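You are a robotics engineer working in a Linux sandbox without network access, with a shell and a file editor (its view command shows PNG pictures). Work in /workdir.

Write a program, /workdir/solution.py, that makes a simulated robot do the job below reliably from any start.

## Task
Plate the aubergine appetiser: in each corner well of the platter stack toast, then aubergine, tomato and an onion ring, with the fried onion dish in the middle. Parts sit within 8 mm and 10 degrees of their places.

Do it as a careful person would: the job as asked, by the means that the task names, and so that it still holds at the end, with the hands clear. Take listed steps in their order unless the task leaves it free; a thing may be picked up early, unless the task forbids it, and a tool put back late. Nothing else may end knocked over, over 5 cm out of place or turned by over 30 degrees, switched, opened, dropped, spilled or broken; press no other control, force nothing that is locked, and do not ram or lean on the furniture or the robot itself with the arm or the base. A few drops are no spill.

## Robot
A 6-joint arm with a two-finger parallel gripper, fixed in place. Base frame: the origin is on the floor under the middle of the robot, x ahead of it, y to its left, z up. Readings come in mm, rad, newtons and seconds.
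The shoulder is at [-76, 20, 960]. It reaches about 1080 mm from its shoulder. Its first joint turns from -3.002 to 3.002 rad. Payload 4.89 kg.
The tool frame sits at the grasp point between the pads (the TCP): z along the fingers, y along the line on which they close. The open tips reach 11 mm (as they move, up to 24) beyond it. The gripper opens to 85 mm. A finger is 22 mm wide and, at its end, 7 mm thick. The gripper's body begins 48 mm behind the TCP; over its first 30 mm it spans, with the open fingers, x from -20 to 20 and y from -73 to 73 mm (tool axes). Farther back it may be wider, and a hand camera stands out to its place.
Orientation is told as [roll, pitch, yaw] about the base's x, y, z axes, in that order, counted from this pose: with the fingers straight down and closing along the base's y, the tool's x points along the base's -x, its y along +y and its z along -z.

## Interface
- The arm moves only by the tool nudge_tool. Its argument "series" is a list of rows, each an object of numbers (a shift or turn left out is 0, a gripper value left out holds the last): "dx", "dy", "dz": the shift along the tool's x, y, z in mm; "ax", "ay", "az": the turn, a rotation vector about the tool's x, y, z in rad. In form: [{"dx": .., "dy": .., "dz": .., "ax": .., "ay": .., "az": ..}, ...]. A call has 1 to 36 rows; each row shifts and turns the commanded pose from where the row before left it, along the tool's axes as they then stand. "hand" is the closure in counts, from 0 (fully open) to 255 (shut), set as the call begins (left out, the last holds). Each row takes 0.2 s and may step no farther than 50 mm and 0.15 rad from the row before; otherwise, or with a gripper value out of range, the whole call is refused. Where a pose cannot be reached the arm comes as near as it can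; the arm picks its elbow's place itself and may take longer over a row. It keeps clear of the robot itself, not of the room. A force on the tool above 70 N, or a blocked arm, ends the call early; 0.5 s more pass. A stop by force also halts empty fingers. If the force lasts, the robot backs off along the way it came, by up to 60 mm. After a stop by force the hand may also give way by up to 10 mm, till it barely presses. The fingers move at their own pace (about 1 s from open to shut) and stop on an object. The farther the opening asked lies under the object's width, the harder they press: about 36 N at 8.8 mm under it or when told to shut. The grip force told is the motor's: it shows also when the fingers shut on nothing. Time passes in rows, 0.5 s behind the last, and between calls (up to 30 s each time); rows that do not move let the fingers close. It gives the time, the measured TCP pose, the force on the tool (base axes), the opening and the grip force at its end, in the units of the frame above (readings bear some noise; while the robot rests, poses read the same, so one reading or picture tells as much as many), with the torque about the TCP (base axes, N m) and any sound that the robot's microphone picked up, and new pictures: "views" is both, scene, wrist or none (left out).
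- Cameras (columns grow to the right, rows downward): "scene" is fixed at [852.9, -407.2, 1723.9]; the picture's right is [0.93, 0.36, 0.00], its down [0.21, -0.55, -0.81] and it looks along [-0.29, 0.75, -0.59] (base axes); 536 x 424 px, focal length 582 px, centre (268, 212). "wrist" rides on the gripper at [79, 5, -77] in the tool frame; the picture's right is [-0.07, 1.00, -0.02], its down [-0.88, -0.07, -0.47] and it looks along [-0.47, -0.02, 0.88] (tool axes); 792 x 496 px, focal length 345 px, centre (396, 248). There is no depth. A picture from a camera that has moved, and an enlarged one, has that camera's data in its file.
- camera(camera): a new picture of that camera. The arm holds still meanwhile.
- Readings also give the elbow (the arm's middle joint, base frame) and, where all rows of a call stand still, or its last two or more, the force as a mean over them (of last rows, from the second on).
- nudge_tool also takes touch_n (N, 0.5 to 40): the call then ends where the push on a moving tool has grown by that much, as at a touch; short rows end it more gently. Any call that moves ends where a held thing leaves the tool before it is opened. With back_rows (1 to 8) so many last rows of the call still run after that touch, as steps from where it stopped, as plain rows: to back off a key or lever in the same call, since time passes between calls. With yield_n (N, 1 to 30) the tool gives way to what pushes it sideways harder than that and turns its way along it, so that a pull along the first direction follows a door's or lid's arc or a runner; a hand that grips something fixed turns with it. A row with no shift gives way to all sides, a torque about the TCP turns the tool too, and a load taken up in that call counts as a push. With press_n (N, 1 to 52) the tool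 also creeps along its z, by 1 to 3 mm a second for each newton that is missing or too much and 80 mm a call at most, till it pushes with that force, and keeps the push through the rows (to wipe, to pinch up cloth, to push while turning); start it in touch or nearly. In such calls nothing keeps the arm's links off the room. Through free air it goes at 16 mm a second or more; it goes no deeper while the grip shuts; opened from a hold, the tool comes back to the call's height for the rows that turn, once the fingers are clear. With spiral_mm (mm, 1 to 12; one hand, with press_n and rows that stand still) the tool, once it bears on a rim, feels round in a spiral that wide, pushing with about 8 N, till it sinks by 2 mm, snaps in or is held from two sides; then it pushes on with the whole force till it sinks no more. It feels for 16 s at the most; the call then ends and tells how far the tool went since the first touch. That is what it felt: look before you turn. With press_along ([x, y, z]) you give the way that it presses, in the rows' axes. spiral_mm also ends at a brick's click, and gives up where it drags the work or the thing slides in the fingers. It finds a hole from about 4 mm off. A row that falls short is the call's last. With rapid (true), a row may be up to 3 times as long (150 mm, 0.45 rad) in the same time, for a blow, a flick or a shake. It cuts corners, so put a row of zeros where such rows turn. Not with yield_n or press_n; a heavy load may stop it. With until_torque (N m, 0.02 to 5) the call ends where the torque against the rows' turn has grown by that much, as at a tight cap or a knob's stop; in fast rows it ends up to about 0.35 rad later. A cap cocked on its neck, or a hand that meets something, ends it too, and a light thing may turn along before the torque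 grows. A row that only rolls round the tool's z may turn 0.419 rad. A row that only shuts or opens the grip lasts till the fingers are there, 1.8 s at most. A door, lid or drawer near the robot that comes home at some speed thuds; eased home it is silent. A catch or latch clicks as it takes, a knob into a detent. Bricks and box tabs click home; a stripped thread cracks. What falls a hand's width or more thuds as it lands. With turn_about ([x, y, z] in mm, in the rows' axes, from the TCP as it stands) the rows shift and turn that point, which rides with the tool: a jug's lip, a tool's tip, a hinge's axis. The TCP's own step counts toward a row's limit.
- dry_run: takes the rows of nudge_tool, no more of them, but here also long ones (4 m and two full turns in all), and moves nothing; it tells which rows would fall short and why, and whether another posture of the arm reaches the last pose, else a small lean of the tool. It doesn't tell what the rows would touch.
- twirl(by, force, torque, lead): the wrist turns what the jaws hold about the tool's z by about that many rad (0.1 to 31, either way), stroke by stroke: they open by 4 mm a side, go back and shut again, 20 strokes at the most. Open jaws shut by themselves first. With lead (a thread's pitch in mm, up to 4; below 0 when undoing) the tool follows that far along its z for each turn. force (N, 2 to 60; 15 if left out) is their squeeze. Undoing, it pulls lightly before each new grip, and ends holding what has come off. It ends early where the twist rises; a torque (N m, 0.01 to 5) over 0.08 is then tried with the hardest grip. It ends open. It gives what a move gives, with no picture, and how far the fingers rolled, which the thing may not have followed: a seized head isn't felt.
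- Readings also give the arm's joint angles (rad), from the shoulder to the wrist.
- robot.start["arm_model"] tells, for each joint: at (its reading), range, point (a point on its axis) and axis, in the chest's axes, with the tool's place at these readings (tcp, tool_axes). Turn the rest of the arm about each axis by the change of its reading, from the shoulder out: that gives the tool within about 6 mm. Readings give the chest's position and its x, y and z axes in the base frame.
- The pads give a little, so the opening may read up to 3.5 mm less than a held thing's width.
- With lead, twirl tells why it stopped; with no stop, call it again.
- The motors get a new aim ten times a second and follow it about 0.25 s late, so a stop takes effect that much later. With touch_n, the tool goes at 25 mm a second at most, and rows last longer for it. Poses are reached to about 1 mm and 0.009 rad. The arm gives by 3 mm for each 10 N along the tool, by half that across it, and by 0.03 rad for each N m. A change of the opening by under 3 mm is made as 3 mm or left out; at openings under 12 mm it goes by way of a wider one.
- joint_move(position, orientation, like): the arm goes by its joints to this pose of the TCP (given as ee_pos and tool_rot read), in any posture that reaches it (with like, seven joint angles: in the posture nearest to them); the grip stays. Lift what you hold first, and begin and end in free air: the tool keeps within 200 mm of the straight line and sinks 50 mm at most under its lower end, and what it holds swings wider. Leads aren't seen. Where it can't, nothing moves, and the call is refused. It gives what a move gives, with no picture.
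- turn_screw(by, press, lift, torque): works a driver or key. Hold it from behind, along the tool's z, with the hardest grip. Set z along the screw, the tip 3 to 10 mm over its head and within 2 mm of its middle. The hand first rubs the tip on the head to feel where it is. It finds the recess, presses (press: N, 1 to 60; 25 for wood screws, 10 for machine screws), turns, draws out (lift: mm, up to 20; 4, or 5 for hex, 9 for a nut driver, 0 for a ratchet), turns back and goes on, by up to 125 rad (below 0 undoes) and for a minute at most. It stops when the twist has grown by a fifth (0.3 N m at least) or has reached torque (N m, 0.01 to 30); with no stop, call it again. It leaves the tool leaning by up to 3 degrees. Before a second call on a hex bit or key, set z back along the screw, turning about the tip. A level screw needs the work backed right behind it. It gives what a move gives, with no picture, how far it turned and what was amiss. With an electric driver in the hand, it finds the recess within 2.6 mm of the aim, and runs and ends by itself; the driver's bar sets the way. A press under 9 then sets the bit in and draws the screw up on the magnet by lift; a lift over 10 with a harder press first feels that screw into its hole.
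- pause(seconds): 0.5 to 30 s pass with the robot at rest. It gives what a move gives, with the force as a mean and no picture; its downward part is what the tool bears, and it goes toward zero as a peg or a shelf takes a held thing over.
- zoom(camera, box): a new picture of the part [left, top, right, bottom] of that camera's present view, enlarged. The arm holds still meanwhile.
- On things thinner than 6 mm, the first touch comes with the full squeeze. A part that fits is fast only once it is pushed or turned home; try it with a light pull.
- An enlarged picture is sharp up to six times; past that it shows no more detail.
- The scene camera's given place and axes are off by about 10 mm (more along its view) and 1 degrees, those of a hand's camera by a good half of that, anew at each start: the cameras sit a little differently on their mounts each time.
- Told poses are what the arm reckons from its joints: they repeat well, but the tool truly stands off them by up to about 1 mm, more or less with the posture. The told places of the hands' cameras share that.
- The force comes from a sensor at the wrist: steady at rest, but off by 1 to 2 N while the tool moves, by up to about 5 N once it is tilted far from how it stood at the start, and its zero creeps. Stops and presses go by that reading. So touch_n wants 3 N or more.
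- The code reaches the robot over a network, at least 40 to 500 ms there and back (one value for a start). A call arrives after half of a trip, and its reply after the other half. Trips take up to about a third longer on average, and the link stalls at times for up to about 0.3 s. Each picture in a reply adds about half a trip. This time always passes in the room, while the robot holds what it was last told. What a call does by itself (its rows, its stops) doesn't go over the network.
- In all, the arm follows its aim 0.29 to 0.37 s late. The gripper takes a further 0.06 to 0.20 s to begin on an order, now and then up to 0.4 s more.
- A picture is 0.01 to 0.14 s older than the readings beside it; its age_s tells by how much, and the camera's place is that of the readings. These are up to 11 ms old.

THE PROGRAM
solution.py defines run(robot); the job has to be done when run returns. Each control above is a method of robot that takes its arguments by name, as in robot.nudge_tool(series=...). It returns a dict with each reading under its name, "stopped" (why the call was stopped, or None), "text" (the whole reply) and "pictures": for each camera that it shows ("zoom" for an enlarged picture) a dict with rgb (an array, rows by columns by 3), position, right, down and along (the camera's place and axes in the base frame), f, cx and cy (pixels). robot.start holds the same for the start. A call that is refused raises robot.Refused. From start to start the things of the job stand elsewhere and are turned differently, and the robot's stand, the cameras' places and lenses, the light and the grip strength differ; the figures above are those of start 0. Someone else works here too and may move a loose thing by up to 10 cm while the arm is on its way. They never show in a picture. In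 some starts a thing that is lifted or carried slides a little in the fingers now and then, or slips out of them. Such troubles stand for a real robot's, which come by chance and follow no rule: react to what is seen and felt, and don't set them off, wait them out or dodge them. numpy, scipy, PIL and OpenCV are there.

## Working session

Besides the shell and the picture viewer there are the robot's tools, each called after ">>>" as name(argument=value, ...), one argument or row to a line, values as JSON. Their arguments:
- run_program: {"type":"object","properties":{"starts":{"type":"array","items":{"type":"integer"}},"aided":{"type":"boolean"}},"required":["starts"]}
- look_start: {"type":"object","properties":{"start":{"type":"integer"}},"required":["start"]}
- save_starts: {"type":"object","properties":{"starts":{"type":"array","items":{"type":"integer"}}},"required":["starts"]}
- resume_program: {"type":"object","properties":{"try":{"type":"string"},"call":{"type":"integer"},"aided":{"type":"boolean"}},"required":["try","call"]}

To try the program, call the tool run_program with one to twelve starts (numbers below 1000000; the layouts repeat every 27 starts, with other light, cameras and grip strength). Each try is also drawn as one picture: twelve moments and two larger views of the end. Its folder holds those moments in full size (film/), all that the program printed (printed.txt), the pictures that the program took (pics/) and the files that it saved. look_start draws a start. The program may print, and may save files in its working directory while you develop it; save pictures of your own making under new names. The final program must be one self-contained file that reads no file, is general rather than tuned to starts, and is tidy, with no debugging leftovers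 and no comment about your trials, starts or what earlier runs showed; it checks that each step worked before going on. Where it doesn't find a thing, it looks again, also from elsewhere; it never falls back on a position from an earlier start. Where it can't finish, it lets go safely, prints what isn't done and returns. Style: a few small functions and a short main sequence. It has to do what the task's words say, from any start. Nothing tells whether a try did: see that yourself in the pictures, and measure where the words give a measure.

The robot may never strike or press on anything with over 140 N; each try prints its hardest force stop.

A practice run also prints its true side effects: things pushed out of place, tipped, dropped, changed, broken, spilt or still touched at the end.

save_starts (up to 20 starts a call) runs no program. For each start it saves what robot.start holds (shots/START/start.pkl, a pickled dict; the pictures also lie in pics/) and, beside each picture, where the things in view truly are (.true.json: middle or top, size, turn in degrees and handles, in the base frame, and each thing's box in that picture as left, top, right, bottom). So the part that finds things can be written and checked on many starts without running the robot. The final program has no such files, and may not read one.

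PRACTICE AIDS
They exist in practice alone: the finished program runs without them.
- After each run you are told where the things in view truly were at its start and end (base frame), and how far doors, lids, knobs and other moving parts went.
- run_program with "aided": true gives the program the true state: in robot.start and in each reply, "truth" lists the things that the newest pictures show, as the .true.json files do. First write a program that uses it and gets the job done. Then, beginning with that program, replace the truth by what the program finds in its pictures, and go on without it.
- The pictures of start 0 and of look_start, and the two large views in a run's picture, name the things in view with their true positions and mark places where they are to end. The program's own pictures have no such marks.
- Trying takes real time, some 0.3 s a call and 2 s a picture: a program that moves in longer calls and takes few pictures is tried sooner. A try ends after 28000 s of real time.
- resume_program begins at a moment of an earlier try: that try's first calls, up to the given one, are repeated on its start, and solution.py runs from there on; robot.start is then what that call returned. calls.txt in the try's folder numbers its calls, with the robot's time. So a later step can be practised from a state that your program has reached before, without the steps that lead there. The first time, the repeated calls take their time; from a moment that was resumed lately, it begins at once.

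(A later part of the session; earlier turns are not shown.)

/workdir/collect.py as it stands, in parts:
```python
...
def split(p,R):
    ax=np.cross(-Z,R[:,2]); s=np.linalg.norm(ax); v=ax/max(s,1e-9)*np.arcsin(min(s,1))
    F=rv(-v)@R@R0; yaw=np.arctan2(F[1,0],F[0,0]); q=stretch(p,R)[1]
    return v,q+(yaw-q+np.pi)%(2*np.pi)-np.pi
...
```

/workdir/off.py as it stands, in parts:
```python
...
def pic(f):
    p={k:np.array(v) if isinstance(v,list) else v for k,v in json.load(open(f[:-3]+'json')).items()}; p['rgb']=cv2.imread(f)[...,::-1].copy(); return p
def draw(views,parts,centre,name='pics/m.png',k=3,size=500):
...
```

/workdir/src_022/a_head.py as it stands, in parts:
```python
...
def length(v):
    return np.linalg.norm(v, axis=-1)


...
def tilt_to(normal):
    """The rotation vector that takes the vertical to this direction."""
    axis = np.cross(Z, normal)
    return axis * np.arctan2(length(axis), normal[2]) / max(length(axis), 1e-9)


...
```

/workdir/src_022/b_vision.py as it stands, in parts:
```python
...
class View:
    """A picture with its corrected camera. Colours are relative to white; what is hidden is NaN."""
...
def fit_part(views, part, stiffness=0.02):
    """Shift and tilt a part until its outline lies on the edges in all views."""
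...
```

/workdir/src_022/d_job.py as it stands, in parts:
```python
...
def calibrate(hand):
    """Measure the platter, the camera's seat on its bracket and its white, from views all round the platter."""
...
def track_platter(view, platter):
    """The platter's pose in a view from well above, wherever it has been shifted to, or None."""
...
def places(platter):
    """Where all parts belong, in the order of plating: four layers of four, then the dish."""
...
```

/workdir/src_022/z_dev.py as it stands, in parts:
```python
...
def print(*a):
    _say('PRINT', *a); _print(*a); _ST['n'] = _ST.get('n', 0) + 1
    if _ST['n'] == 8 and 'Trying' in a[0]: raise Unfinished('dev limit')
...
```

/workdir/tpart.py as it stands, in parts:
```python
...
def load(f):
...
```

>>> run_program(
  starts=[49,52,53,104,2700,31403,70017,123452,250002,404040,777777,999993],
)

```text
start 49: the program ran to its end; ended at 1152 s after 443 calls; force stops 0; side effects: none; picture: runs/023_start49/film.png
truly, at the start (base frame, mm): square platter middle [604.0, 550.0, 862.0], turned -64.0 degrees; toast round middle [458.0, 661.0, 871.0], turned 150.0 degrees; toast round middle [474.0, 847.0, 871.0], turned -11.0 degrees; toast round middle [508.0, 753.0, 871.0], turned -156.0 degrees; toast round middle [536.0, 690.0, 871.0], turned 51.0 degrees; aubergine slice middle [353.0, 876.0, 870.0], turned -151.0 degrees; aubergine slice middle [382.0, 793.0, 870.0], turned 105.0 degrees; aubergine slice middle [418.0, 725.0, 870.0], turned 44.0 degrees; aubergine slice middle [423.0, 925.0, 870.0], turned 66.0 degrees; tomato slice middle [765.0, 414.0, 869.0], turned 22.0 degrees; tomato slice middle [786.0, 351.0, 869.0], turned 166.0 degrees; tomato slice middle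 [817.0, 282.0, 869.0], turned -127.0 degrees; tomato slice middle [818.0, 172.0, 869.0], turned -148.0 degrees; onion ring middle [674.0, 357.0, 869.0], turned 71.0 degrees; onion ring middle [619.0, 355.0, 860.0], turned 84.0 degrees; onion ring middle [709.0, 291.0, 869.0], turned 135.0 degrees
truly, at the end (base frame, mm): square platter middle [599.0, 493.0, 862.0], turned -64.0 degrees; toast round middle [522.0, 520.0, 870.0], turned -130.0 degrees; toast round middle [675.0, 467.0, 870.0], turned -130.0 degrees; toast round middle [572.0, 416.0, 870.0], turned -144.0 degrees; toast round middle [625.0, 569.0, 870.0], turned 86.0 degrees; aubergine slice middle [571.0, 416.0, 882.0], turned -128.0 degrees; aubergine slice middle [522.0, 520.0, 882.0], turned 116.0 degrees; aubergine slice middle [625.0, 570.0, 882.0], turned 56.0 degrees; aubergine slice middle [675.0, 466.0, 882.0], turned 77.0 degrees; tomato slice middle [625.0, 570.0, 893.0], turned 23.0 degrees; tomato slice middle [522.0, 520.0, 893.0], turned -170.0 degrees; tomato slice middle [573.0, 415.0, 893.0], turned -126.0 degrees; tomato slice middle [676.0, 467.0, 893.0], turned -137.0 degrees; onion ring middle [521.0, 519.0, 902.0], turned 94.0 degrees; onion ring middle [625.0, 570.0, 902.0], turned 84.0 degrees; onion ring middle [572.0, 416.0, 902.0], turned 135.0 degrees
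The appetiser is plated.

start 52: the program ran to its end; ended at 1288 s after 474 calls; force stops 0; side effects: none; picture: runs/023_start52/film.png
truly, at the start (base frame, mm): square platter middle [557.0, 607.0, 873.0], turned -53.0 degrees; toast round middle [237.0, 901.0, 880.0], turned -7.0 degrees; toast round middle [348.0, 754.0, 880.0], turned 87.0 degrees; toast round middle [323.0, 821.0, 880.0], turned -171.0 degrees; toast round middle [406.0, 888.0, 880.0], turned 157.0 degrees; aubergine slice middle [324.0, 954.0, 879.0], turned -159.0 degrees; aubergine slice middle [850.0, 337.0, 879.0], turned -42.0 degrees; aubergine slice middle [715.0, 340.0, 879.0], turned -72.0 degrees; aubergine slice middle [402.0, 711.0, 879.0], turned -171.0 degrees; tomato slice middle [666.0, 458.0, 878.0], turned -114.0 degrees; tomato slice middle [724.0, 412.0, 878.0], turned 110.0 degrees; tomato slice middle [459.0, 765.0, 878.0], turned 126.0 degrees; tomato slice middle [407.0, 816.0, 878.0], turned -40.0 degrees; onion ring middle [594.0, 392.0, 878.0], turned 32.0 degrees; onion ring middle [747.0, 194.0, 870.0], turned -31.0 degrees; onion ring middle [646.0, 336.0, 878.0], turned 119.0 degrees
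truly, at the end (base frame, mm): square platter middle [557.0, 607.0, 873.0], turned -53.0 degrees; toast round middle [647.0, 593.0, 881.0], turned 16.0 degrees; toast round middle [570.0, 696.0, 881.0], turned -170.0 degrees; toast round middle [468.0, 619.0, 881.0], turned -147.0 degrees; toast round middle [544.0, 517.0, 881.0], turned -179.0 degrees; aubergine slice middle [647.0, 594.0, 895.0], turned -159.0 degrees; aubergine slice middle [544.0, 517.0, 895.0], turned -42.0 degrees; aubergine slice middle [467.0, 619.0, 895.0], turned -60.0 degrees; aubergine slice middle [570.0, 696.0, 895.0], turned -159.0 degrees; tomato slice middle [570.0, 696.0, 907.0], turned -102.0 degrees; tomato slice middle [543.0, 518.0, 907.0], turned 133.0 degrees; tomato slice middle [468.0, 620.0, 907.0], turned 125.0 degrees; tomato slice middle [647.0, 593.0, 907.0], turned -29.0 degrees; onion ring middle [570.0, 696.0, 917.0], turned 32.0 degrees; onion ring middle [647.0, 593.0, 917.0], turned -30.0 degrees; onion ring middle [468.0, 619.0, 917.0], turned 119.0 degrees
The appetiser is plated.

start 53: the program ran to its end; ended at 1375 s after 524 calls; force stops 0; side effects: none; picture: runs/023_start53/film.png
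truly, at the start (base frame, mm): square platter middle [430.0, 516.0, 857.0], turned -45.0 degrees; toast round middle [201.0, 883.0, 865.0], turned -46.0 degrees; toast round middle [217.0, 801.0, 865.0], turned 97.0 degrees; toast round middle [273.0, 732.0, 865.0], turned -160.0 degrees; toast round middle [347.0, 648.0, 865.0], turned -99.0 degrees; aubergine slice middle [137.0, 812.0, 864.0], turned -23.0 degrees; aubergine slice middle [155.0, 744.0, 864.0], turned 163.0 degrees; aubergine slice middle [203.0, 679.0, 864.0], turned -171.0 degrees; aubergine slice middle [298.0, 611.0, 864.0], turned -106.0 degrees; tomato slice middle [604.0, 455.0, 863.0], turned -124.0 degrees; tomato slice middle [628.0, 379.0, 863.0], turned -32.0 degrees; tomato slice middle [708.0, 337.0, 863.0], turned 72.0 degrees; tomato slice middle [758.0, 238.0, 863.0], turned 29.0 degrees; onion ring middle [558.0, 422.0, 863.0], turned -76.0 degrees; onion ring middle [529.0, 354.0, 863.0], turned -108.0 degrees; onion ring middle [766.0, 300.0, 863.0], turned 27.0 degrees
truly, at the end (base frame, mm): square platter middle [430.0, 516.0, 857.0], turned -45.0 degrees; toast round middle [510.0, 515.0, 864.0], turned -49.0 degrees; toast round middle [431.0, 437.0, 864.0], turned 97.0 degrees; toast round middle [351.0, 516.0, 864.0], turned 163.0 degrees; toast round middle [429.0, 595.0, 864.0], turned -172.0 degrees; aubergine slice middle [509.0, 518.0, 876.0], turned -23.0 degrees; aubergine slice middle [431.0, 438.0, 876.0], turned 163.0 degrees; aubergine slice middle [352.0, 516.0, 876.0], turned -171.0 degrees; aubergine slice middle [430.0, 596.0, 876.0], turned -106.0 degrees; tomato slice middle [429.0, 596.0, 886.0], turned -124.0 degrees; tomato slice middle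 [351.0, 516.0, 886.0], turned -9.0 degrees; tomato slice middle [431.0, 438.0, 886.0], turned 84.0 degrees; tomato slice middle [508.0, 517.0, 886.0], turned 52.0 degrees; onion ring middle [429.0, 596.0, 895.0], turned -18.0 degrees; onion ring middle [351.0, 516.0, 895.0], turned -96.0 degrees; onion ring middle [509.0, 517.0, 895.0], turned 28.0 degrees
Trying again: the toast has moved or is hidden
The appetiser is plated.

start 104: the program ran to its end; ended at 1223 s after 473 calls; force stops 0; side effects: none; picture: runs/023_start104/film.png
truly, at the start (base frame, mm): square platter middle [261.0, 698.0, 864.0], turned -36.0 degrees; toast round middle [-103.0, 931.0, 873.0], turned -19.0 degrees; toast round middle [16.0, 913.0, 873.0], turned 130.0 degrees; toast round middle [65.0, 867.0, 873.0], turned -22.0 degrees; toast round middle [145.0, 899.0, 873.0], turned -124.0 degrees; aubergine slice middle [-140.0, 826.0, 872.0], turned -121.0 degrees; aubergine slice middle [-31.0, 822.0, 872.0], turned 48.0 degrees; aubergine slice middle [33.0, 796.0, 872.0], turned -42.0 degrees; aubergine slice middle [103.0, 796.0, 872.0], turned -50.0 degrees; tomato slice middle [429.0, 481.0, 867.0], turned 135.0 degrees; tomato slice middle [476.0, 637.0, 871.0], turned 63.0 degrees; tomato slice middle [575.0, 552.0, 871.0], turned 156.0 degrees; tomato slice middle [606.0, 439.0, 871.0], turned 164.0 degrees; onion ring middle [371.0, 621.0, 871.0], turned 85.0 degrees; onion ring middle [463.0, 540.0, 871.0], turned 85.0 degrees; onion ring middle [506.0, 434.0, 869.0], turned -55.0 degrees
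truly, at the end (base frame, mm): square platter middle [261.0, 698.0, 864.0], turned -36.0 degrees; toast round middle [343.0, 710.0, 872.0], turned 15.0 degrees; toast round middle [275.0, 617.0, 872.0], turned 154.0 degrees; toast round middle [181.0, 685.0, 872.0], turned -10.0 degrees; toast round middle [248.0, 779.0, 872.0], turned -140.0 degrees; aubergine slice middle [342.0, 713.0, 885.0], turned -109.0 degrees; aubergine slice middle [274.0, 617.0, 885.0], turned 48.0 degrees; aubergine slice middle [180.0, 685.0, 885.0], turned -31.0 degrees; aubergine slice middle [248.0, 779.0, 885.0], turned -38.0 degrees; tomato slice middle [180.0, 685.0, 895.0], turned 136.0 degrees; tomato slice middle [249.0, 779.0, 895.0], turned 130.0 degrees; tomato slice middle [274.0, 617.0, 895.0], turned 155.0 degrees; tomato slice middle [343.0, 711.0, 895.0], turned 163.0 degrees; onion ring middle [247.0, 780.0, 904.0], turned 95.0 degrees; onion ring middle [180.0, 684.0, 904.0], turned 85.0 degrees; onion ring middle [342.0, 711.0, 904.0], turned -130.0 degrees
Trying again: the tomato has moved or is hidden
The appetiser is plated.

start 2700: the program ran to its end; ended at 1307 s after 496 calls; force stops 0; side effects: none; picture: runs/023_start2700/film.png
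truly, at the start (base frame, mm): square platter middle [400.0, 583.0, 869.0], turned -42.0 degrees; toast round middle [215.0, 688.0, 877.0], turned -151.0 degrees; toast round middle [188.0, 809.0, 877.0], turned 107.0 degrees; toast round middle [238.0, 764.0, 877.0], turned 79.0 degrees; toast round middle [90.0, 753.0, 877.0], turned -67.0 degrees; aubergine slice middle [45.0, 819.0, 876.0], turned -51.0 degrees; aubergine slice middle [289.0, 701.0, 876.0], turned 173.0 degrees; aubergine slice middle [170.0, 658.0, 876.0], turned 136.0 degrees; aubergine slice middle [95.0, 904.0, 876.0], turned 59.0 degrees; tomato slice middle [452.0, 395.0, 867.0], turned -51.0 degrees; tomato slice middle [540.0, 314.0, 867.0], turned -146.0 degrees; tomato slice middle [658.0, 401.0, 875.0], turned 135.0 degrees; tomato slice middle [715.0, 351.0, 875.0], turned 127.0 degrees; onion ring middle [549.0, 413.0, 874.0], turned -81.0 degrees; onion ring middle [738.0, 302.0, 874.0], turned 150.0 degrees; onion ring middle [477.0, 464.0, 874.0], turned -56.0 degrees
truly, at the end (base frame, mm): square platter middle [400.0, 583.0, 869.0], turned -42.0 degrees; toast round middle [396.0, 665.0, 877.0], turned -167.0 degrees; toast round middle [404.0, 500.0, 877.0], turned 107.0 degrees; toast round middle [317.0, 578.0, 877.0], turned 90.0 degrees; toast round middle [483.0, 585.0, 877.0], turned -106.0 degrees; aubergine slice middle [404.0, 500.0, 890.0], turned -51.0 degrees; aubergine slice middle [395.0, 665.0, 890.0], turned 173.0 degrees; aubergine slice middle [317.0, 579.0, 890.0], turned 148.0 degrees; aubergine slice middle [483.0, 587.0, 890.0], turned 71.0 degrees; tomato slice middle [396.0, 667.0, 900.0], turned -52.0 degrees; tomato slice middle [318.0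, 579.0, 900.0], turned -174.0 degrees; tomato slice middle [404.0, 500.0, 900.0], turned 146.0 degrees; tomato slice middle [481.0, 587.0, 900.0], turned -95.0 degrees; onion ring middle [316.0, 578.0, 910.0], turned -58.0 degrees; onion ring middle [482.0, 587.0, 910.0], turned 162.0 degrees; onion ring middle [395.0, 665.0, 910.0], turned -46.0 degrees
The appetiser is plated.

start 31403: the program ran to its end; ended at 1154 s after 481 calls; force stops 0; side effects: none; picture: runs/023_start31403/film.png
truly, at the start (base frame, mm): square platter middle [484.0, 542.0, 873.0], turned -53.0 degrees; toast round middle [245.0, 932.0, 881.0], turned 34.0 degrees; toast round middle [287.0, 811.0, 882.0], turned -173.0 degrees; toast round middle [344.0, 761.0, 882.0], turned 55.0 degrees; toast round middle [381.0, 672.0, 882.0], turned -30.0 degrees; aubergine slice middle [157.0, 840.0, 881.0], turned 96.0 degrees; aubergine slice middle [595.0, 360.0, 881.0], turned 125.0 degrees; aubergine slice middle [213.0, 741.0, 881.0], turned -18.0 degrees; aubergine slice middle [312.0, 604.0, 881.0], turned 21.0 degrees; tomato slice middle [643.0, 458.0, 880.0], turned 140.0 degrees; tomato slice middle [758.0, 291.0, 880.0], turned -90.0 degrees; tomato slice middle [265.0, 676.0, 880.0], turned -14.0 degrees; tomato slice middle [692.0, 355.0, 880.0], turned -41.0 degrees; onion ring middle [527.0, 394.0, 879.0], turned 52.0 degrees; onion ring middle [573.0, 319.0, 879.0], turned -27.0 degrees; onion ring middle [611.0, 303.0, 879.0], turned -131.0 degrees
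truly, at the end (base frame, mm): square platter middle [484.0, 542.0, 873.0], turned -53.0 degrees; toast round middle [570.0, 531.0, 881.0], turned 68.0 degrees; toast round middle [473.0, 459.0, 881.0], turned -172.0 degrees; toast round middle [401.0, 554.0, 881.0], turned 135.0 degrees; toast round middle [496.0, 625.0, 881.0], turned 3.0 degrees; aubergine slice middle [568.0, 531.0, 894.0], turned 95.0 degrees; aubergine slice middle [399.0, 553.0, 894.0], turned 125.0 degrees; aubergine slice middle [473.0, 459.0, 894.0], turned -18.0 degrees; aubergine slice middle [497.0, 626.0, 894.0], turned 32.0 degrees; tomato slice middle [497.0, 626.0, 905.0], turned 151.0 degrees; tomato slice middle [568.0, 531.0, 905.0], turned -79.0 degrees; tomato slice middle [401.0, 553.0, 905.0], turned -2.0 degrees; tomato slice middle [474.0, 458.0, 905.0], turned -19.0 degrees; onion ring middle [495.0, 624.0, 914.0], turned 52.0 degrees; onion ring middle [401.0, 554.0, 914.0], turned -15.0 degrees; onion ring middle [474.0, 458.0, 914.0], turned -109.0 degrees
The appetiser is plated.

start 70017: the program ran to its end; ended at 1266 s after 481 calls; force stops 0; side effects: none; picture: runs/023_start70017/film.png
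truly, at the start (base frame, mm): square platter middle [563.0, 429.0, 874.0], turned -55.0 degrees; toast round middle [517.0, 600.0, 882.0], turned 99.0 degrees; toast round middle [340.0, 737.0, 882.0], turned -146.0 degrees; toast round middle [448.0, 673.0, 882.0], turned 34.0 degrees; toast round middle [406.0, 546.0, 882.0], turned 44.0 degrees; aubergine slice middle [252.0, 714.0, 879.0], turned -41.0 degrees; aubergine slice middle [307.0, 637.0, 881.0], turned -146.0 degrees; aubergine slice middle [391.0, 626.0, 881.0], turned 31.0 degrees; aubergine slice middle [750.0, 295.0, 881.0], turned -1.0 degrees; tomato slice middle [684.0, 310.0, 880.0], turned 48.0 degrees; tomato slice middle [357.0, 846.0, 880.0], turned 50.0 degrees; tomato slice middle [765.0, 193.0, 880.0], turned 145.0 degrees; tomato slice middle [679.0, 98.0, 880.0], turned -17.0 degrees; onion ring middle [694.0, 192.0, 880.0], turned 80.0 degrees; onion ring middle [746.0, 42.0, 880.0], turned 82.0 degrees; onion ring middle [597.0, 220.0, 877.0], turned 58.0 degrees
truly, at the end (base frame, mm): square platter middle [563.0, 429.0, 874.0], turned -55.0 degrees; toast round middle [579.0, 515.0, 882.0], turned 133.0 degrees; toast round middle [649.0, 413.0, 882.0], turned -162.0 degrees; toast round middle [547.0, 344.0, 882.0], turned 34.0 degrees; toast round middle [478.0, 445.0, 882.0], turned 67.0 degrees; aubergine slice middle [649.0, 413.0, 895.0], turned -41.0 degrees; aubergine slice middle [548.0, 345.0, 895.0], turned -174.0 degrees; aubergine slice middle [478.0, 444.0, 895.0], turned 42.0 degrees; aubergine slice middle [580.0, 515.0, 895.0], turned -1.0 degrees; tomato slice middle [580.0, 515.0, 906.0], turned 105.0 degrees; tomato slice middle [649.0, 414.0, 906.0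], turned 107.0 degrees; tomato slice middle [478.0, 445.0, 906.0], turned -169.0 degrees; tomato slice middle [548.0, 344.0, 906.0], turned -17.0 degrees; onion ring middle [477.0, 445.0, 916.0], turned 103.0 degrees; onion ring middle [649.0, 413.0, 916.0], turned 92.0 degrees; onion ring middle [578.0, 515.0, 916.0], turned 138.0 degrees
The appetiser is plated.

start 123452: the program ran to its end; ended at 1219 s after 488 calls; force stops 0; side effects: none; picture: runs/023_start123452/film.png
truly, at the start (base frame, mm): square platter middle [447.0, 605.0, 863.0], turned -53.0 degrees; toast round middle [719.0, 412.0, 871.0], turned 13.0 degrees; toast round middle [282.0, 924.0, 871.0], turned -168.0 degrees; toast round middle [313.0, 841.0, 871.0], turned -3.0 degrees; toast round middle [314.0, 736.0, 871.0], turned 61.0 degrees; aubergine slice middle [138.0, 890.0, 868.0], turned -15.0 degrees; aubergine slice middle [655.0, 458.0, 870.0], turned -151.0 degrees; aubergine slice middle [595.0, 515.0, 870.0], turned 112.0 degrees; aubergine slice middle [386.0, 807.0, 870.0], turned -93.0 degrees; tomato slice middle [760.0, 346.0, 869.0], turned -87.0 degrees; tomato slice middle [215.0, 964.0, 869.0], turned -62.0 degrees; tomato slice middle [235.0, 870.0, 869.0], turned -128.0 degrees; tomato slice middle [270.0, 800.0, 869.0], turned -141.0 degrees; onion ring middle [521.0, 424.0, 861.0], turned -61.0 degrees; onion ring middle [572.0, 328.0, 861.0], turned 116.0 degrees; onion ring middle [646.0, 386.0, 869.0], turned 177.0 degrees
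truly, at the end (base frame, mm): square platter middle [447.0, 605.0, 863.0], turned -53.0 degrees; toast round middle [435.0, 527.0, 870.0], turned 14.0 degrees; toast round middle [524.0, 593.0, 870.0], turned -145.0 degrees; toast round middle [369.0, 616.0, 870.0], turned -20.0 degrees; toast round middle [457.0, 684.0, 870.0], turned -162.0 degrees; aubergine slice middle [524.0, 594.0, 882.0], turned -14.0 degrees; aubergine slice middle [435.0, 528.0, 882.0], turned -140.0 degrees; aubergine slice middle [457.0, 683.0, 882.0], turned 123.0 degrees; aubergine slice middle [368.0, 616.0, 882.0], turned -82.0 degrees; tomato slice middle [435.0, 527.0, 893.0], turned -75.0 degrees; tomato slice middle [525.0, 594.0, 893.0], turned -51.0 degrees; tomato slice middle [369.0, 616.0, 893.0], turned -128.0 degrees; tomato slice middle [459.0, 685.0, 893.0], turned -141.0 degrees; onion ring middle [458.0, 683.0, 901.0], turned -77.0 degrees; onion ring middle [435.0, 527.0, 901.0], turned 115.0 degrees; onion ring middle [369.0, 616.0, 901.0], turned -172.0 degrees
Trying again: a finger met something beside the onion ring
Trying again: a finger met something beside the onion ring
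The appetiser is plated.

start 250002: the program ran to its end; ended at 1391 s after 560 calls; force stops 0; side effects: none; picture: runs/023_start250002/film.png
truly, at the start (base frame, mm): square platter middle [590.0, 485.0, 869.0], turned -58.0 degrees; toast round middle [821.0, 115.0, 877.0], turned -72.0 degrees; toast round middle [774.0, 318.0, 877.0], turned -7.0 degrees; toast round middle [710.0, 272.0, 877.0], turned 79.0 degrees; toast round middle [723.0, 414.0, 877.0], turned -5.0 degrees; aubergine slice middle [427.0, 604.0, 876.0], turned -78.0 degrees; aubergine slice middle [333.0, 687.0, 868.0], turned 120.0 degrees; aubergine slice middle [373.0, 635.0, 868.0], turned -47.0 degrees; aubergine slice middle [653.0, 340.0, 876.0], turned -20.0 degrees; tomato slice middle [480.0, 569.0, 875.0], turned 0.0 degrees; tomato slice middle [734.0, 183.0, 875.0], turned 68.0 degrees; tomato slice middle [405.0, 694.0, 875.0], turned 153.0 degrees; tomato slice middle [332.0, 786.0, 875.0], turned -37.0 degrees; onion ring middle [457.0, 699.0, 875.0], turned -94.0 degrees; onion ring middle [537.0, 652.0, 875.0], turned 18.0 degrees; onion ring middle [645.0, 241.0, 867.0], turned 30.0 degrees
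truly, at the end (base frame, mm): square platter middle [590.0, 485.0, 869.0], turned -58.0 degrees; toast round middle [669.0, 466.0, 877.0], turned -100.0 degrees; toast round middle [572.0, 406.0, 877.0], turned 16.0 degrees; toast round middle [513.0, 505.0, 877.0], turned -132.0 degrees; toast round middle [609.0, 564.0, 877.0], turned 18.0 degrees; aubergine slice middle [512.0, 504.0, 889.0], turned -66.0 degrees; aubergine slice middle [572.0, 407.0, 889.0], turned 69.0 degrees; aubergine slice middle [670.0, 466.0, 889.0], turned -47.0 degrees; aubergine slice middle [608.0, 565.0, 889.0], turned -9.0 degrees; tomato slice middle [609.0, 564.0, 900.0], turned 35.0 degrees; tomato slice middle [572.0, 406.0, 900.0], turned 91.0 degrees; tomato slice middle [511.0, 503.0, 900.0], turned 165.0 degrees; tomato slice middle [669.0, 466.0, 900.0], turned -34.0 degrees; onion ring middle [571.0, 406.0, 909.0], turned -84.0 degrees; onion ring middle [609.0, 564.0, 909.0], turned 30.0 degrees; onion ring middle [511.0, 504.0, 909.0], turned 30.0 degrees
Trying again: the aubergine slipped out of the fingers
Trying again: the tomato slipped out of the fingers
The appetiser is plated.

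start 404040: the program ran to its end; ended at 1164 s after 491 calls; force stops 0; side effects: none; picture: runs/023_start404040/film.png
truly, at the start (base frame, mm): square platter middle [607.0, 426.0, 864.0], turned -50.0 degrees; toast round middle [853.0, 103.0, 872.0], turned 41.0 degrees; toast round middle [481.0, 700.0, 872.0], turned 105.0 degrees; toast round middle [497.0, 634.0, 872.0], turned 133.0 degrees; toast round middle [541.0, 578.0, 872.0], turned 174.0 degrees; aubergine slice middle [322.0, 722.0, 871.0], turned 164.0 degrees; aubergine slice middle [400.0, 784.0, 871.0], turned 177.0 degrees; aubergine slice middle [419.0, 606.0, 871.0], turned 33.0 degrees; aubergine slice middle [487.0, 523.0, 871.0], turned -138.0 degrees; tomato slice middle [718.0, 300.0, 870.0], turned 99.0 degrees; tomato slice middle [746.0, 254.0, 870.0], turned -177.0 degrees; tomato slice middle [716.0, 117.0, 870.0], turned 163.0 degrees; tomato slice middle [380.0, 652.0, 870.0], turned -178.0 degrees; onion ring middle [812.0, 221.0, 870.0], turned -4.0 degrees; onion ring middle [690.0, 233.0, 870.0], turned 8.0 degrees; onion ring middle [713.0, 161.0, 870.0], turned -75.0 degrees
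truly, at the end (base frame, mm): square platter middle [607.0, 426.0, 864.0], turned -50.0 degrees; toast round middle [686.0, 419.0, 872.0], turned 53.0 degrees; toast round middle [600.0, 346.0, 872.0], turned 55.0 degrees; toast round middle [528.0, 432.0, 872.0], turned -10.0 degrees; toast round middle [614.0, 505.0, 872.0], turned 175.0 degrees; aubergine slice middle [599.0, 347.0, 884.0], turned 165.0 degrees; aubergine slice middle [685.0, 419.0, 884.0], turned 177.0 degrees; aubergine slice middle [528.0, 432.0, 884.0], turned 44.0 degrees; aubergine slice middle [613.0, 505.0, 884.0], turned -127.0 degrees; tomato slice middle [614.0, 505.0, 894.0], turned 111.0 degrees; tomato slice middle [527.0, 433.0, 894.0], turned -165.0 degrees; tomato slice middle [685.0, 419.0, 894.0], turned 163.0 degrees; tomato slice middle [599.0, 346.0, 894.0], turned -177.0 degrees; onion ring middle [600.0, 347.0, 903.0], turned 7.0 degrees; onion ring middle [614.0, 505.0, 903.0], turned 31.0 degrees; onion ring middle [527.0, 434.0, 903.0], turned -76.0 degrees
Trying again: the aubergine has moved or is hidden
The appetiser is plated.

start 777777: the program ran to its end; ended at 1074 s after 471 calls; force stops 0; side effects: none; picture: runs/023_start777777/film.png
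truly, at the start (base frame, mm): square platter middle [706.0, 479.0, 870.0], turned -72.0 degrees; toast round middle [521.0, 833.0, 878.0], turned -66.0 degrees; toast round middle [593.0, 767.0, 878.0], turned -45.0 degrees; toast round middle [605.0, 699.0, 878.0], turned 62.0 degrees; toast round middle [857.0, 311.0, 878.0], turned -109.0 degrees; aubergine slice middle [797.0, 202.0, 877.0], turned 49.0 degrees; aubergine slice middle [466.0, 742.0, 877.0], turned -121.0 degrees; aubergine slice middle [853.0, 380.0, 877.0], turned -126.0 degrees; aubergine slice middle [521.0, 656.0, 877.0], turned 164.0 degrees; tomato slice middle [639.0, 645.0, 876.0], turned 91.0 degrees; tomato slice middle [578.0, 584.0, 876.0], turned -131.0 degrees; tomato slice middle [896.0, 227.0, 876.0], turned 33.0 degrees; tomato slice middle [836.0, 140.0, 876.0], turned 43.0 degrees; onion ring middle [422.0, 797.0, 875.0], turned -164.0 degrees; onion ring middle [791.0, 254.0, 875.0], turned 41.0 degrees; onion ring middle [715.0, 326.0, 872.0], turned -122.0 degrees
truly, at the end (base frame, mm): square platter middle [706.0, 479.0, 870.0], turned -72.0 degrees; toast round middle [778.0, 443.0, 877.0], turned -20.0 degrees; toast round middle [669.0, 407.0, 877.0], turned -33.0 degrees; toast round middle [635.0, 515.0, 877.0], turned 97.0 degrees; toast round middle [742.0, 551.0, 877.0], turned 29.0 degrees; aubergine slice middle [670.0, 406.0, 889.0], turned 60.0 degrees; aubergine slice middle [778.0, 442.0, 889.0], turned -121.0 degrees; aubergine slice middle [743.0, 550.0, 889.0], turned -126.0 degrees; aubergine slice middle [635.0, 515.0, 889.0], turned 175.0 degrees; tomato slice middle [635.0, 515.0, 900.0], turned 102.0 degrees; tomato slice middle [743.0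, 550.0, 900.0], turned -119.0 degrees; tomato slice middle [671.0, 407.0, 900.0], turned 45.0 degrees; tomato slice middle [779.0, 443.0, 900.0], turned 112.0 degrees; onion ring middle [670.0, 408.0, 909.0], turned -164.0 degrees; onion ring middle [635.0, 514.0, 909.0], turned 51.0 degrees; onion ring middle [742.0, 550.0, 909.0], turned -124.0 degrees
The appetiser is plated.

start 999993: the program ran to its end; ended at 1162 s after 470 calls; force stops 0; side effects: none; picture: runs/023_start999993/film.png
truly, at the start (base frame, mm): square platter middle [503.0, 632.0, 868.0], turned -50.0 degrees; toast round middle [275.0, 1003.0, 877.0], turned 96.0 degrees; toast round middle [396.0, 788.0, 877.0], turned 21.0 degrees; toast round middle [381.0, 873.0, 877.0], turned 71.0 degrees; toast round middle [641.0, 538.0, 877.0], turned -120.0 degrees; aubergine slice middle [163.0, 887.0, 875.0], turned 88.0 degrees; aubergine slice middle [299.0, 924.0, 876.0], turned 61.0 degrees; aubergine slice middle [665.0, 399.0, 876.0], turned -107.0 degrees; aubergine slice middle [309.0, 695.0, 873.0], turned -110.0 degrees; tomato slice middle [269.0, 857.0, 875.0], turned 20.0 degrees; tomato slice middle [673.0, 457.0, 875.0], turned -151.0 degrees; tomato slice middle [271.0, 762.0, 875.0], turned -58.0 degrees; tomato slice middle [673.0, 264.0, 875.0], turned -59.0 degrees; onion ring middle [585.0, 510.0, 874.0], turned -98.0 degrees; onion ring middle [711.0, 220.0, 872.0], turned 138.0 degrees; onion ring middle [573.0, 399.0, 874.0], turned 77.0 degrees
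truly, at the end (base frame, mm): square platter middle [503.0, 632.0, 868.0], turned -50.0 degrees; toast round middle [586.0, 625.0, 876.0], turned 141.0 degrees; toast round middle [420.0, 638.0, 876.0], turned -133.0 degrees; toast round middle [496.0, 549.0, 876.0], turned 105.0 degrees; toast round middle [510.0, 715.0, 876.0], turned 35.0 degrees; aubergine slice middle [586.0, 625.0, 889.0], turned 86.0 degrees; aubergine slice middle [495.0, 548.0, 889.0], turned 109.0 degrees; aubergine slice middle [420.0, 639.0, 889.0], turned -84.0 degrees; aubergine slice middle [510.0, 715.0, 889.0], turned -111.0 degrees; tomato slice middle [497.0, 549.0, 899.0], turned 20.0 degrees; tomato slice middle [510.0, 714.0, 899.0], turned -140.0 degrees; tomato slice middle [420.0, 640.0, 899.0], turned -58.0 degrees; tomato slice middle [587.0, 625.0, 899.0], turned -59.0 degrees; onion ring middle [510.0, 715.0, 909.0], turned -87.0 degrees; onion ring middle [586.0, 625.0, 909.0], turned -145.0 degrees; onion ring middle [420.0, 639.0, 909.0], turned 100.0 degrees
Trying again: the aubergine has moved or is hidden
The appetiser is plated.
```

```bash
cd /workdir && cat > t22.py <<'E'
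exec(open('off.py').read())
from multiprocessing import Pool
cv2.setNumThreads(1)
def files(d): return [f for f in sorted(glob.glob(d+'/pics/*.png'),key=lambda f:int(os.path.basename(f).split('_')[0])) if not os.path.basename(f).startswith('000')]
class H:
    def __init__(s,F): s.F=iter(F); s.mount=np.zeros(6); s.white=180.; s.robot=s; s.position=np.array([0,516,1190.])
    def camera(s,camera): return {'pictures':{'scene':pic(next(s.F))}}
    def look(s,*a): return View(pic(next(s.F)),s.mount,s.white)
def one(d):
    F=files(d); h=H(F); pl=calibrate(h)
    for n in range(len(F),len(F)-12,-3):
        V=[View(pic(f),h.mount,h.white) for f in F[n-3:n]]
        if V[1].eye[2]-pl[2]>262: break
    pl=np.median([p for v in V if (p:=track_platter(v,pl)) is not None],0)
    A=[View(pic(f),h.mount,h.white) for f in F[n-3:]]; o=''
    for g in places(pl)[12:]:
        p=fit_part(A,g); o+=f" {p.kind.name[:3]} {length(p.top-g.top):.1f}mm/{np.degrees(length(tilt_to(p.normal))):.0f}deg/{p.support:.2f}"
    return d[5:]+o,draw([V[1]],[],pl[:3],None,k=.85,size=340)
with Pool(2) as p: R=p.map(one,sorted(glob.glob('runs/023*')))
for r in R: print(r[0])
cv2.imwrite('pics/m.png',np.vstack([np.hstack([r[1] for r in R[i:i+4]]) for i in (0,4,8)])[...,::-1])
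E
python3 t22.py; ls runs/023_start250002; sed -n 28,31p runs/023_start250002/calls.txt | cut -c1-300; grep -c . runs/023_start250002/calls.txt; grep -n -i "stop" runs/023_start250002/calls.txt | head | cut -c1-200
```

```text
023_start104 oni 1.3mm/1deg/0.98 oni 0.9mm/1deg/1.00 oni 0.5mm/1deg/0.86 oni 0.5mm/0deg/1.00 fri 1.0mm/2deg/0.94
023_start123452 oni 0.9mm/1deg/0.97 oni 0.5mm/1deg/1.00 oni 1.0mm/1deg/0.94 oni 0.5mm/1deg/0.96 fri 1.3mm/3deg/1.00
023_start250002 oni 0.6mm/1deg/0.98 oni 0.5mm/0deg/0.99 oni 0.4mm/5deg/0.84 oni 1.0mm/1deg/0.94 fri 1.7mm/3deg/0.84
023_start2700 oni 1.0mm/1deg/0.98 oni 1.2mm/2deg/0.97 oni 1.2mm/2deg/0.85 oni 1.1mm/1deg/0.93 fri 1.8mm/2deg/0.93
023_start31403 oni 1.4mm/1deg/0.98 oni 1.5mm/1deg/0.98 oni 1.9mm/0deg/0.89 oni 1.4mm/1deg/0.99 fri 0.4mm/3deg/0.92
023_start404040 oni 1.4mm/0deg/0.99 oni 1.0mm/1deg/1.00 oni 0.9mm/0deg/0.99 oni 1.1mm/0deg/1.00 fri 0.7mm/3deg/0.91
023_start49 oni 1.4mm/1deg/0.93 oni 1.1mm/1deg/1.00 oni 0.7mm/1deg/0.95 oni 1.0mm/1deg/0.99 fri 0.8mm/3deg/0.86
023_start52 oni 1.2mm/1deg/0.97 oni 0.8mm/0deg/1.00 oni 1.2mm/1deg/0.97 oni 1.4mm/0deg/0.98 fri 0.8mm/2deg/0.94
023_start53 oni 0.3mm/2deg/0.97 oni 0.5mm/3deg/0.96 oni 1.0mm/2deg/0.93 oni 0.3mm/1deg/1.00 fri 1.8mm/2deg/0.92
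023_start70017 oni 0.9mm/1deg/0.96 oni 0.3mm/1deg/1.00 oni 0.5mm/2deg/0.95 oni 1.0mm/1deg/0.97 fri 1.4mm/2deg/0.96
023_start777777 oni 1.3mm/1deg/1.00 oni 0.6mm/2deg/1.00 oni 0.8mm/1deg/1.00 oni 1.0mm/1deg/0.99 fri 1.2mm/3deg/0.81
023_start999993 oni 1.2mm/1deg/0.99 oni 1.2mm/1deg/1.00 oni 1.0mm/2deg/0.94 oni 1.6mm/0deg/0.92 fri 0.6mm/3deg/0.90
calls.txt
film
film.png
pics
printed.txt
solution.py
28 110.6 s nudge_tool
29 111.7 s nudge_tool
30 113.5 s nudge_tool
31 115.3 s nudge_tool
560
```

View /workdir/pics/m.png

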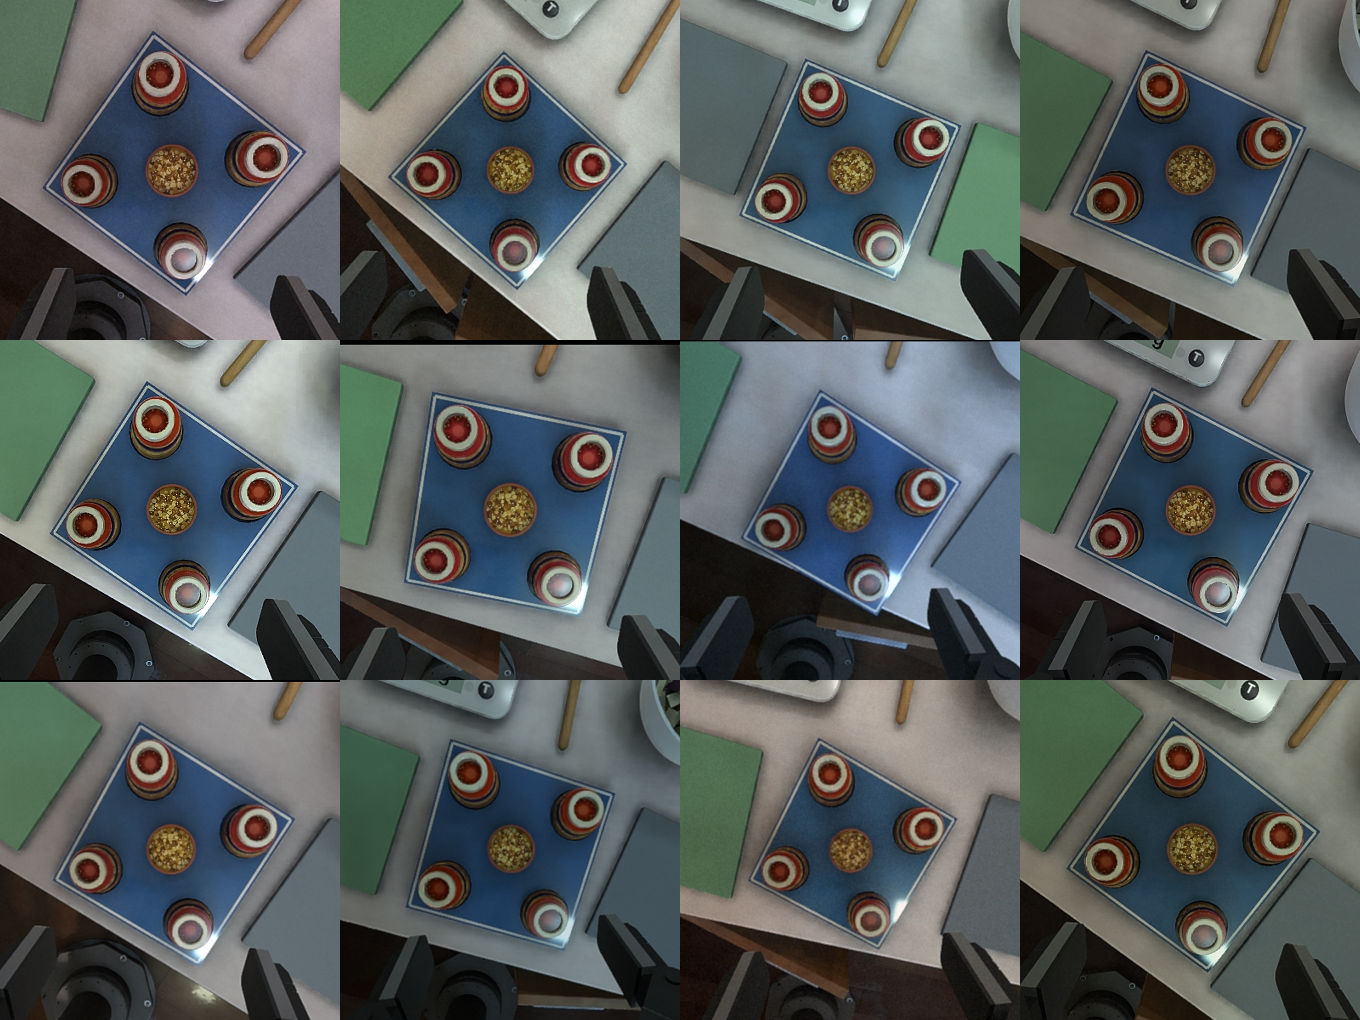

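```bash
cd /workdir && cat > t23.py <<'E'
import glob,os,json,cv2,numpy as np
d='runs/023_start250002'
F=sorted(glob.glob(d+'/pics/*wrist.png'),key=lambda f:int(os.path.basename(f).split('_')[0]))
out=[]
for f in F:
    j=json.load(open(f[:-3]+'json')); k=int(os.path.basename(f).split('_')[0])
    if j['position'][2]<1030 and 54<k<165:
        im=cv2.resize(cv2.imread(f)[150:450,226:566],(170,150)); cv2.putText(im,str(k),(2,14),0,.5,(0,255,255),1); out.append(im)
out+= [out[0]*0]*(-len(out)%8)
cv2.imwrite('pics/m.png',np.vstack([np.hstack(out[i:i+8]) for i in range(0,len(out),8)]))
E
python3 t23.py; cmp solution.py runs/023_start49/solution.py && echo same
```

```text
same
```

View /workdir/pics/m.png

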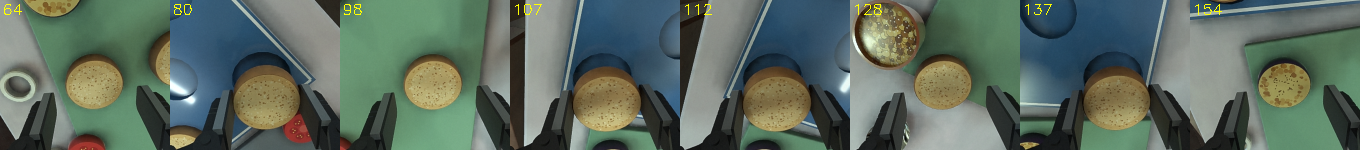

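```bash
cd /workdir && sed -i 's/54<k<165/150<k<420/' t23.py && python3 t23.py
```

```text
(no output)
```

View /workdir/pics/m.png

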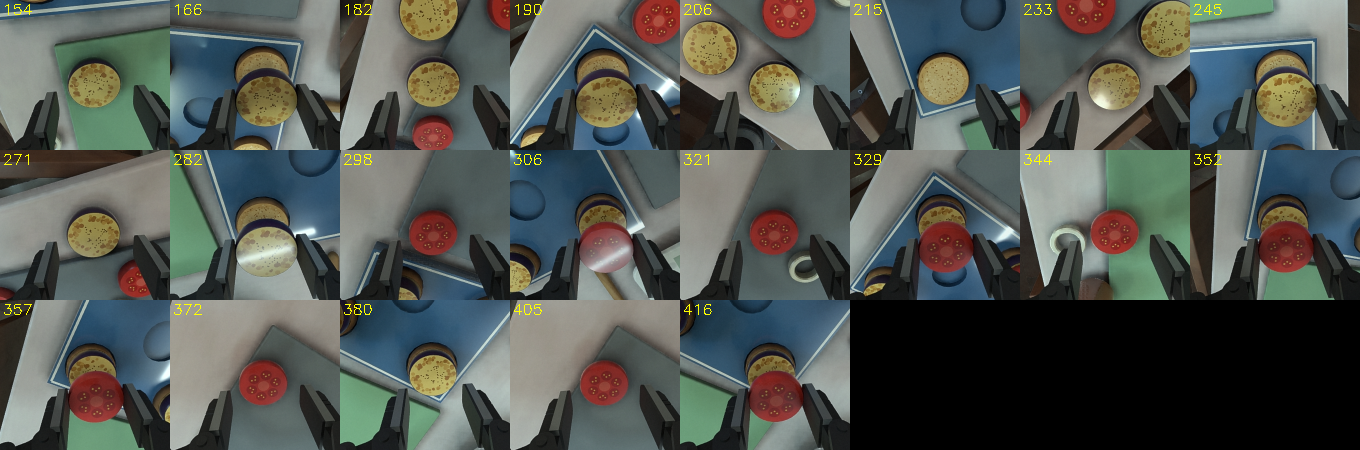

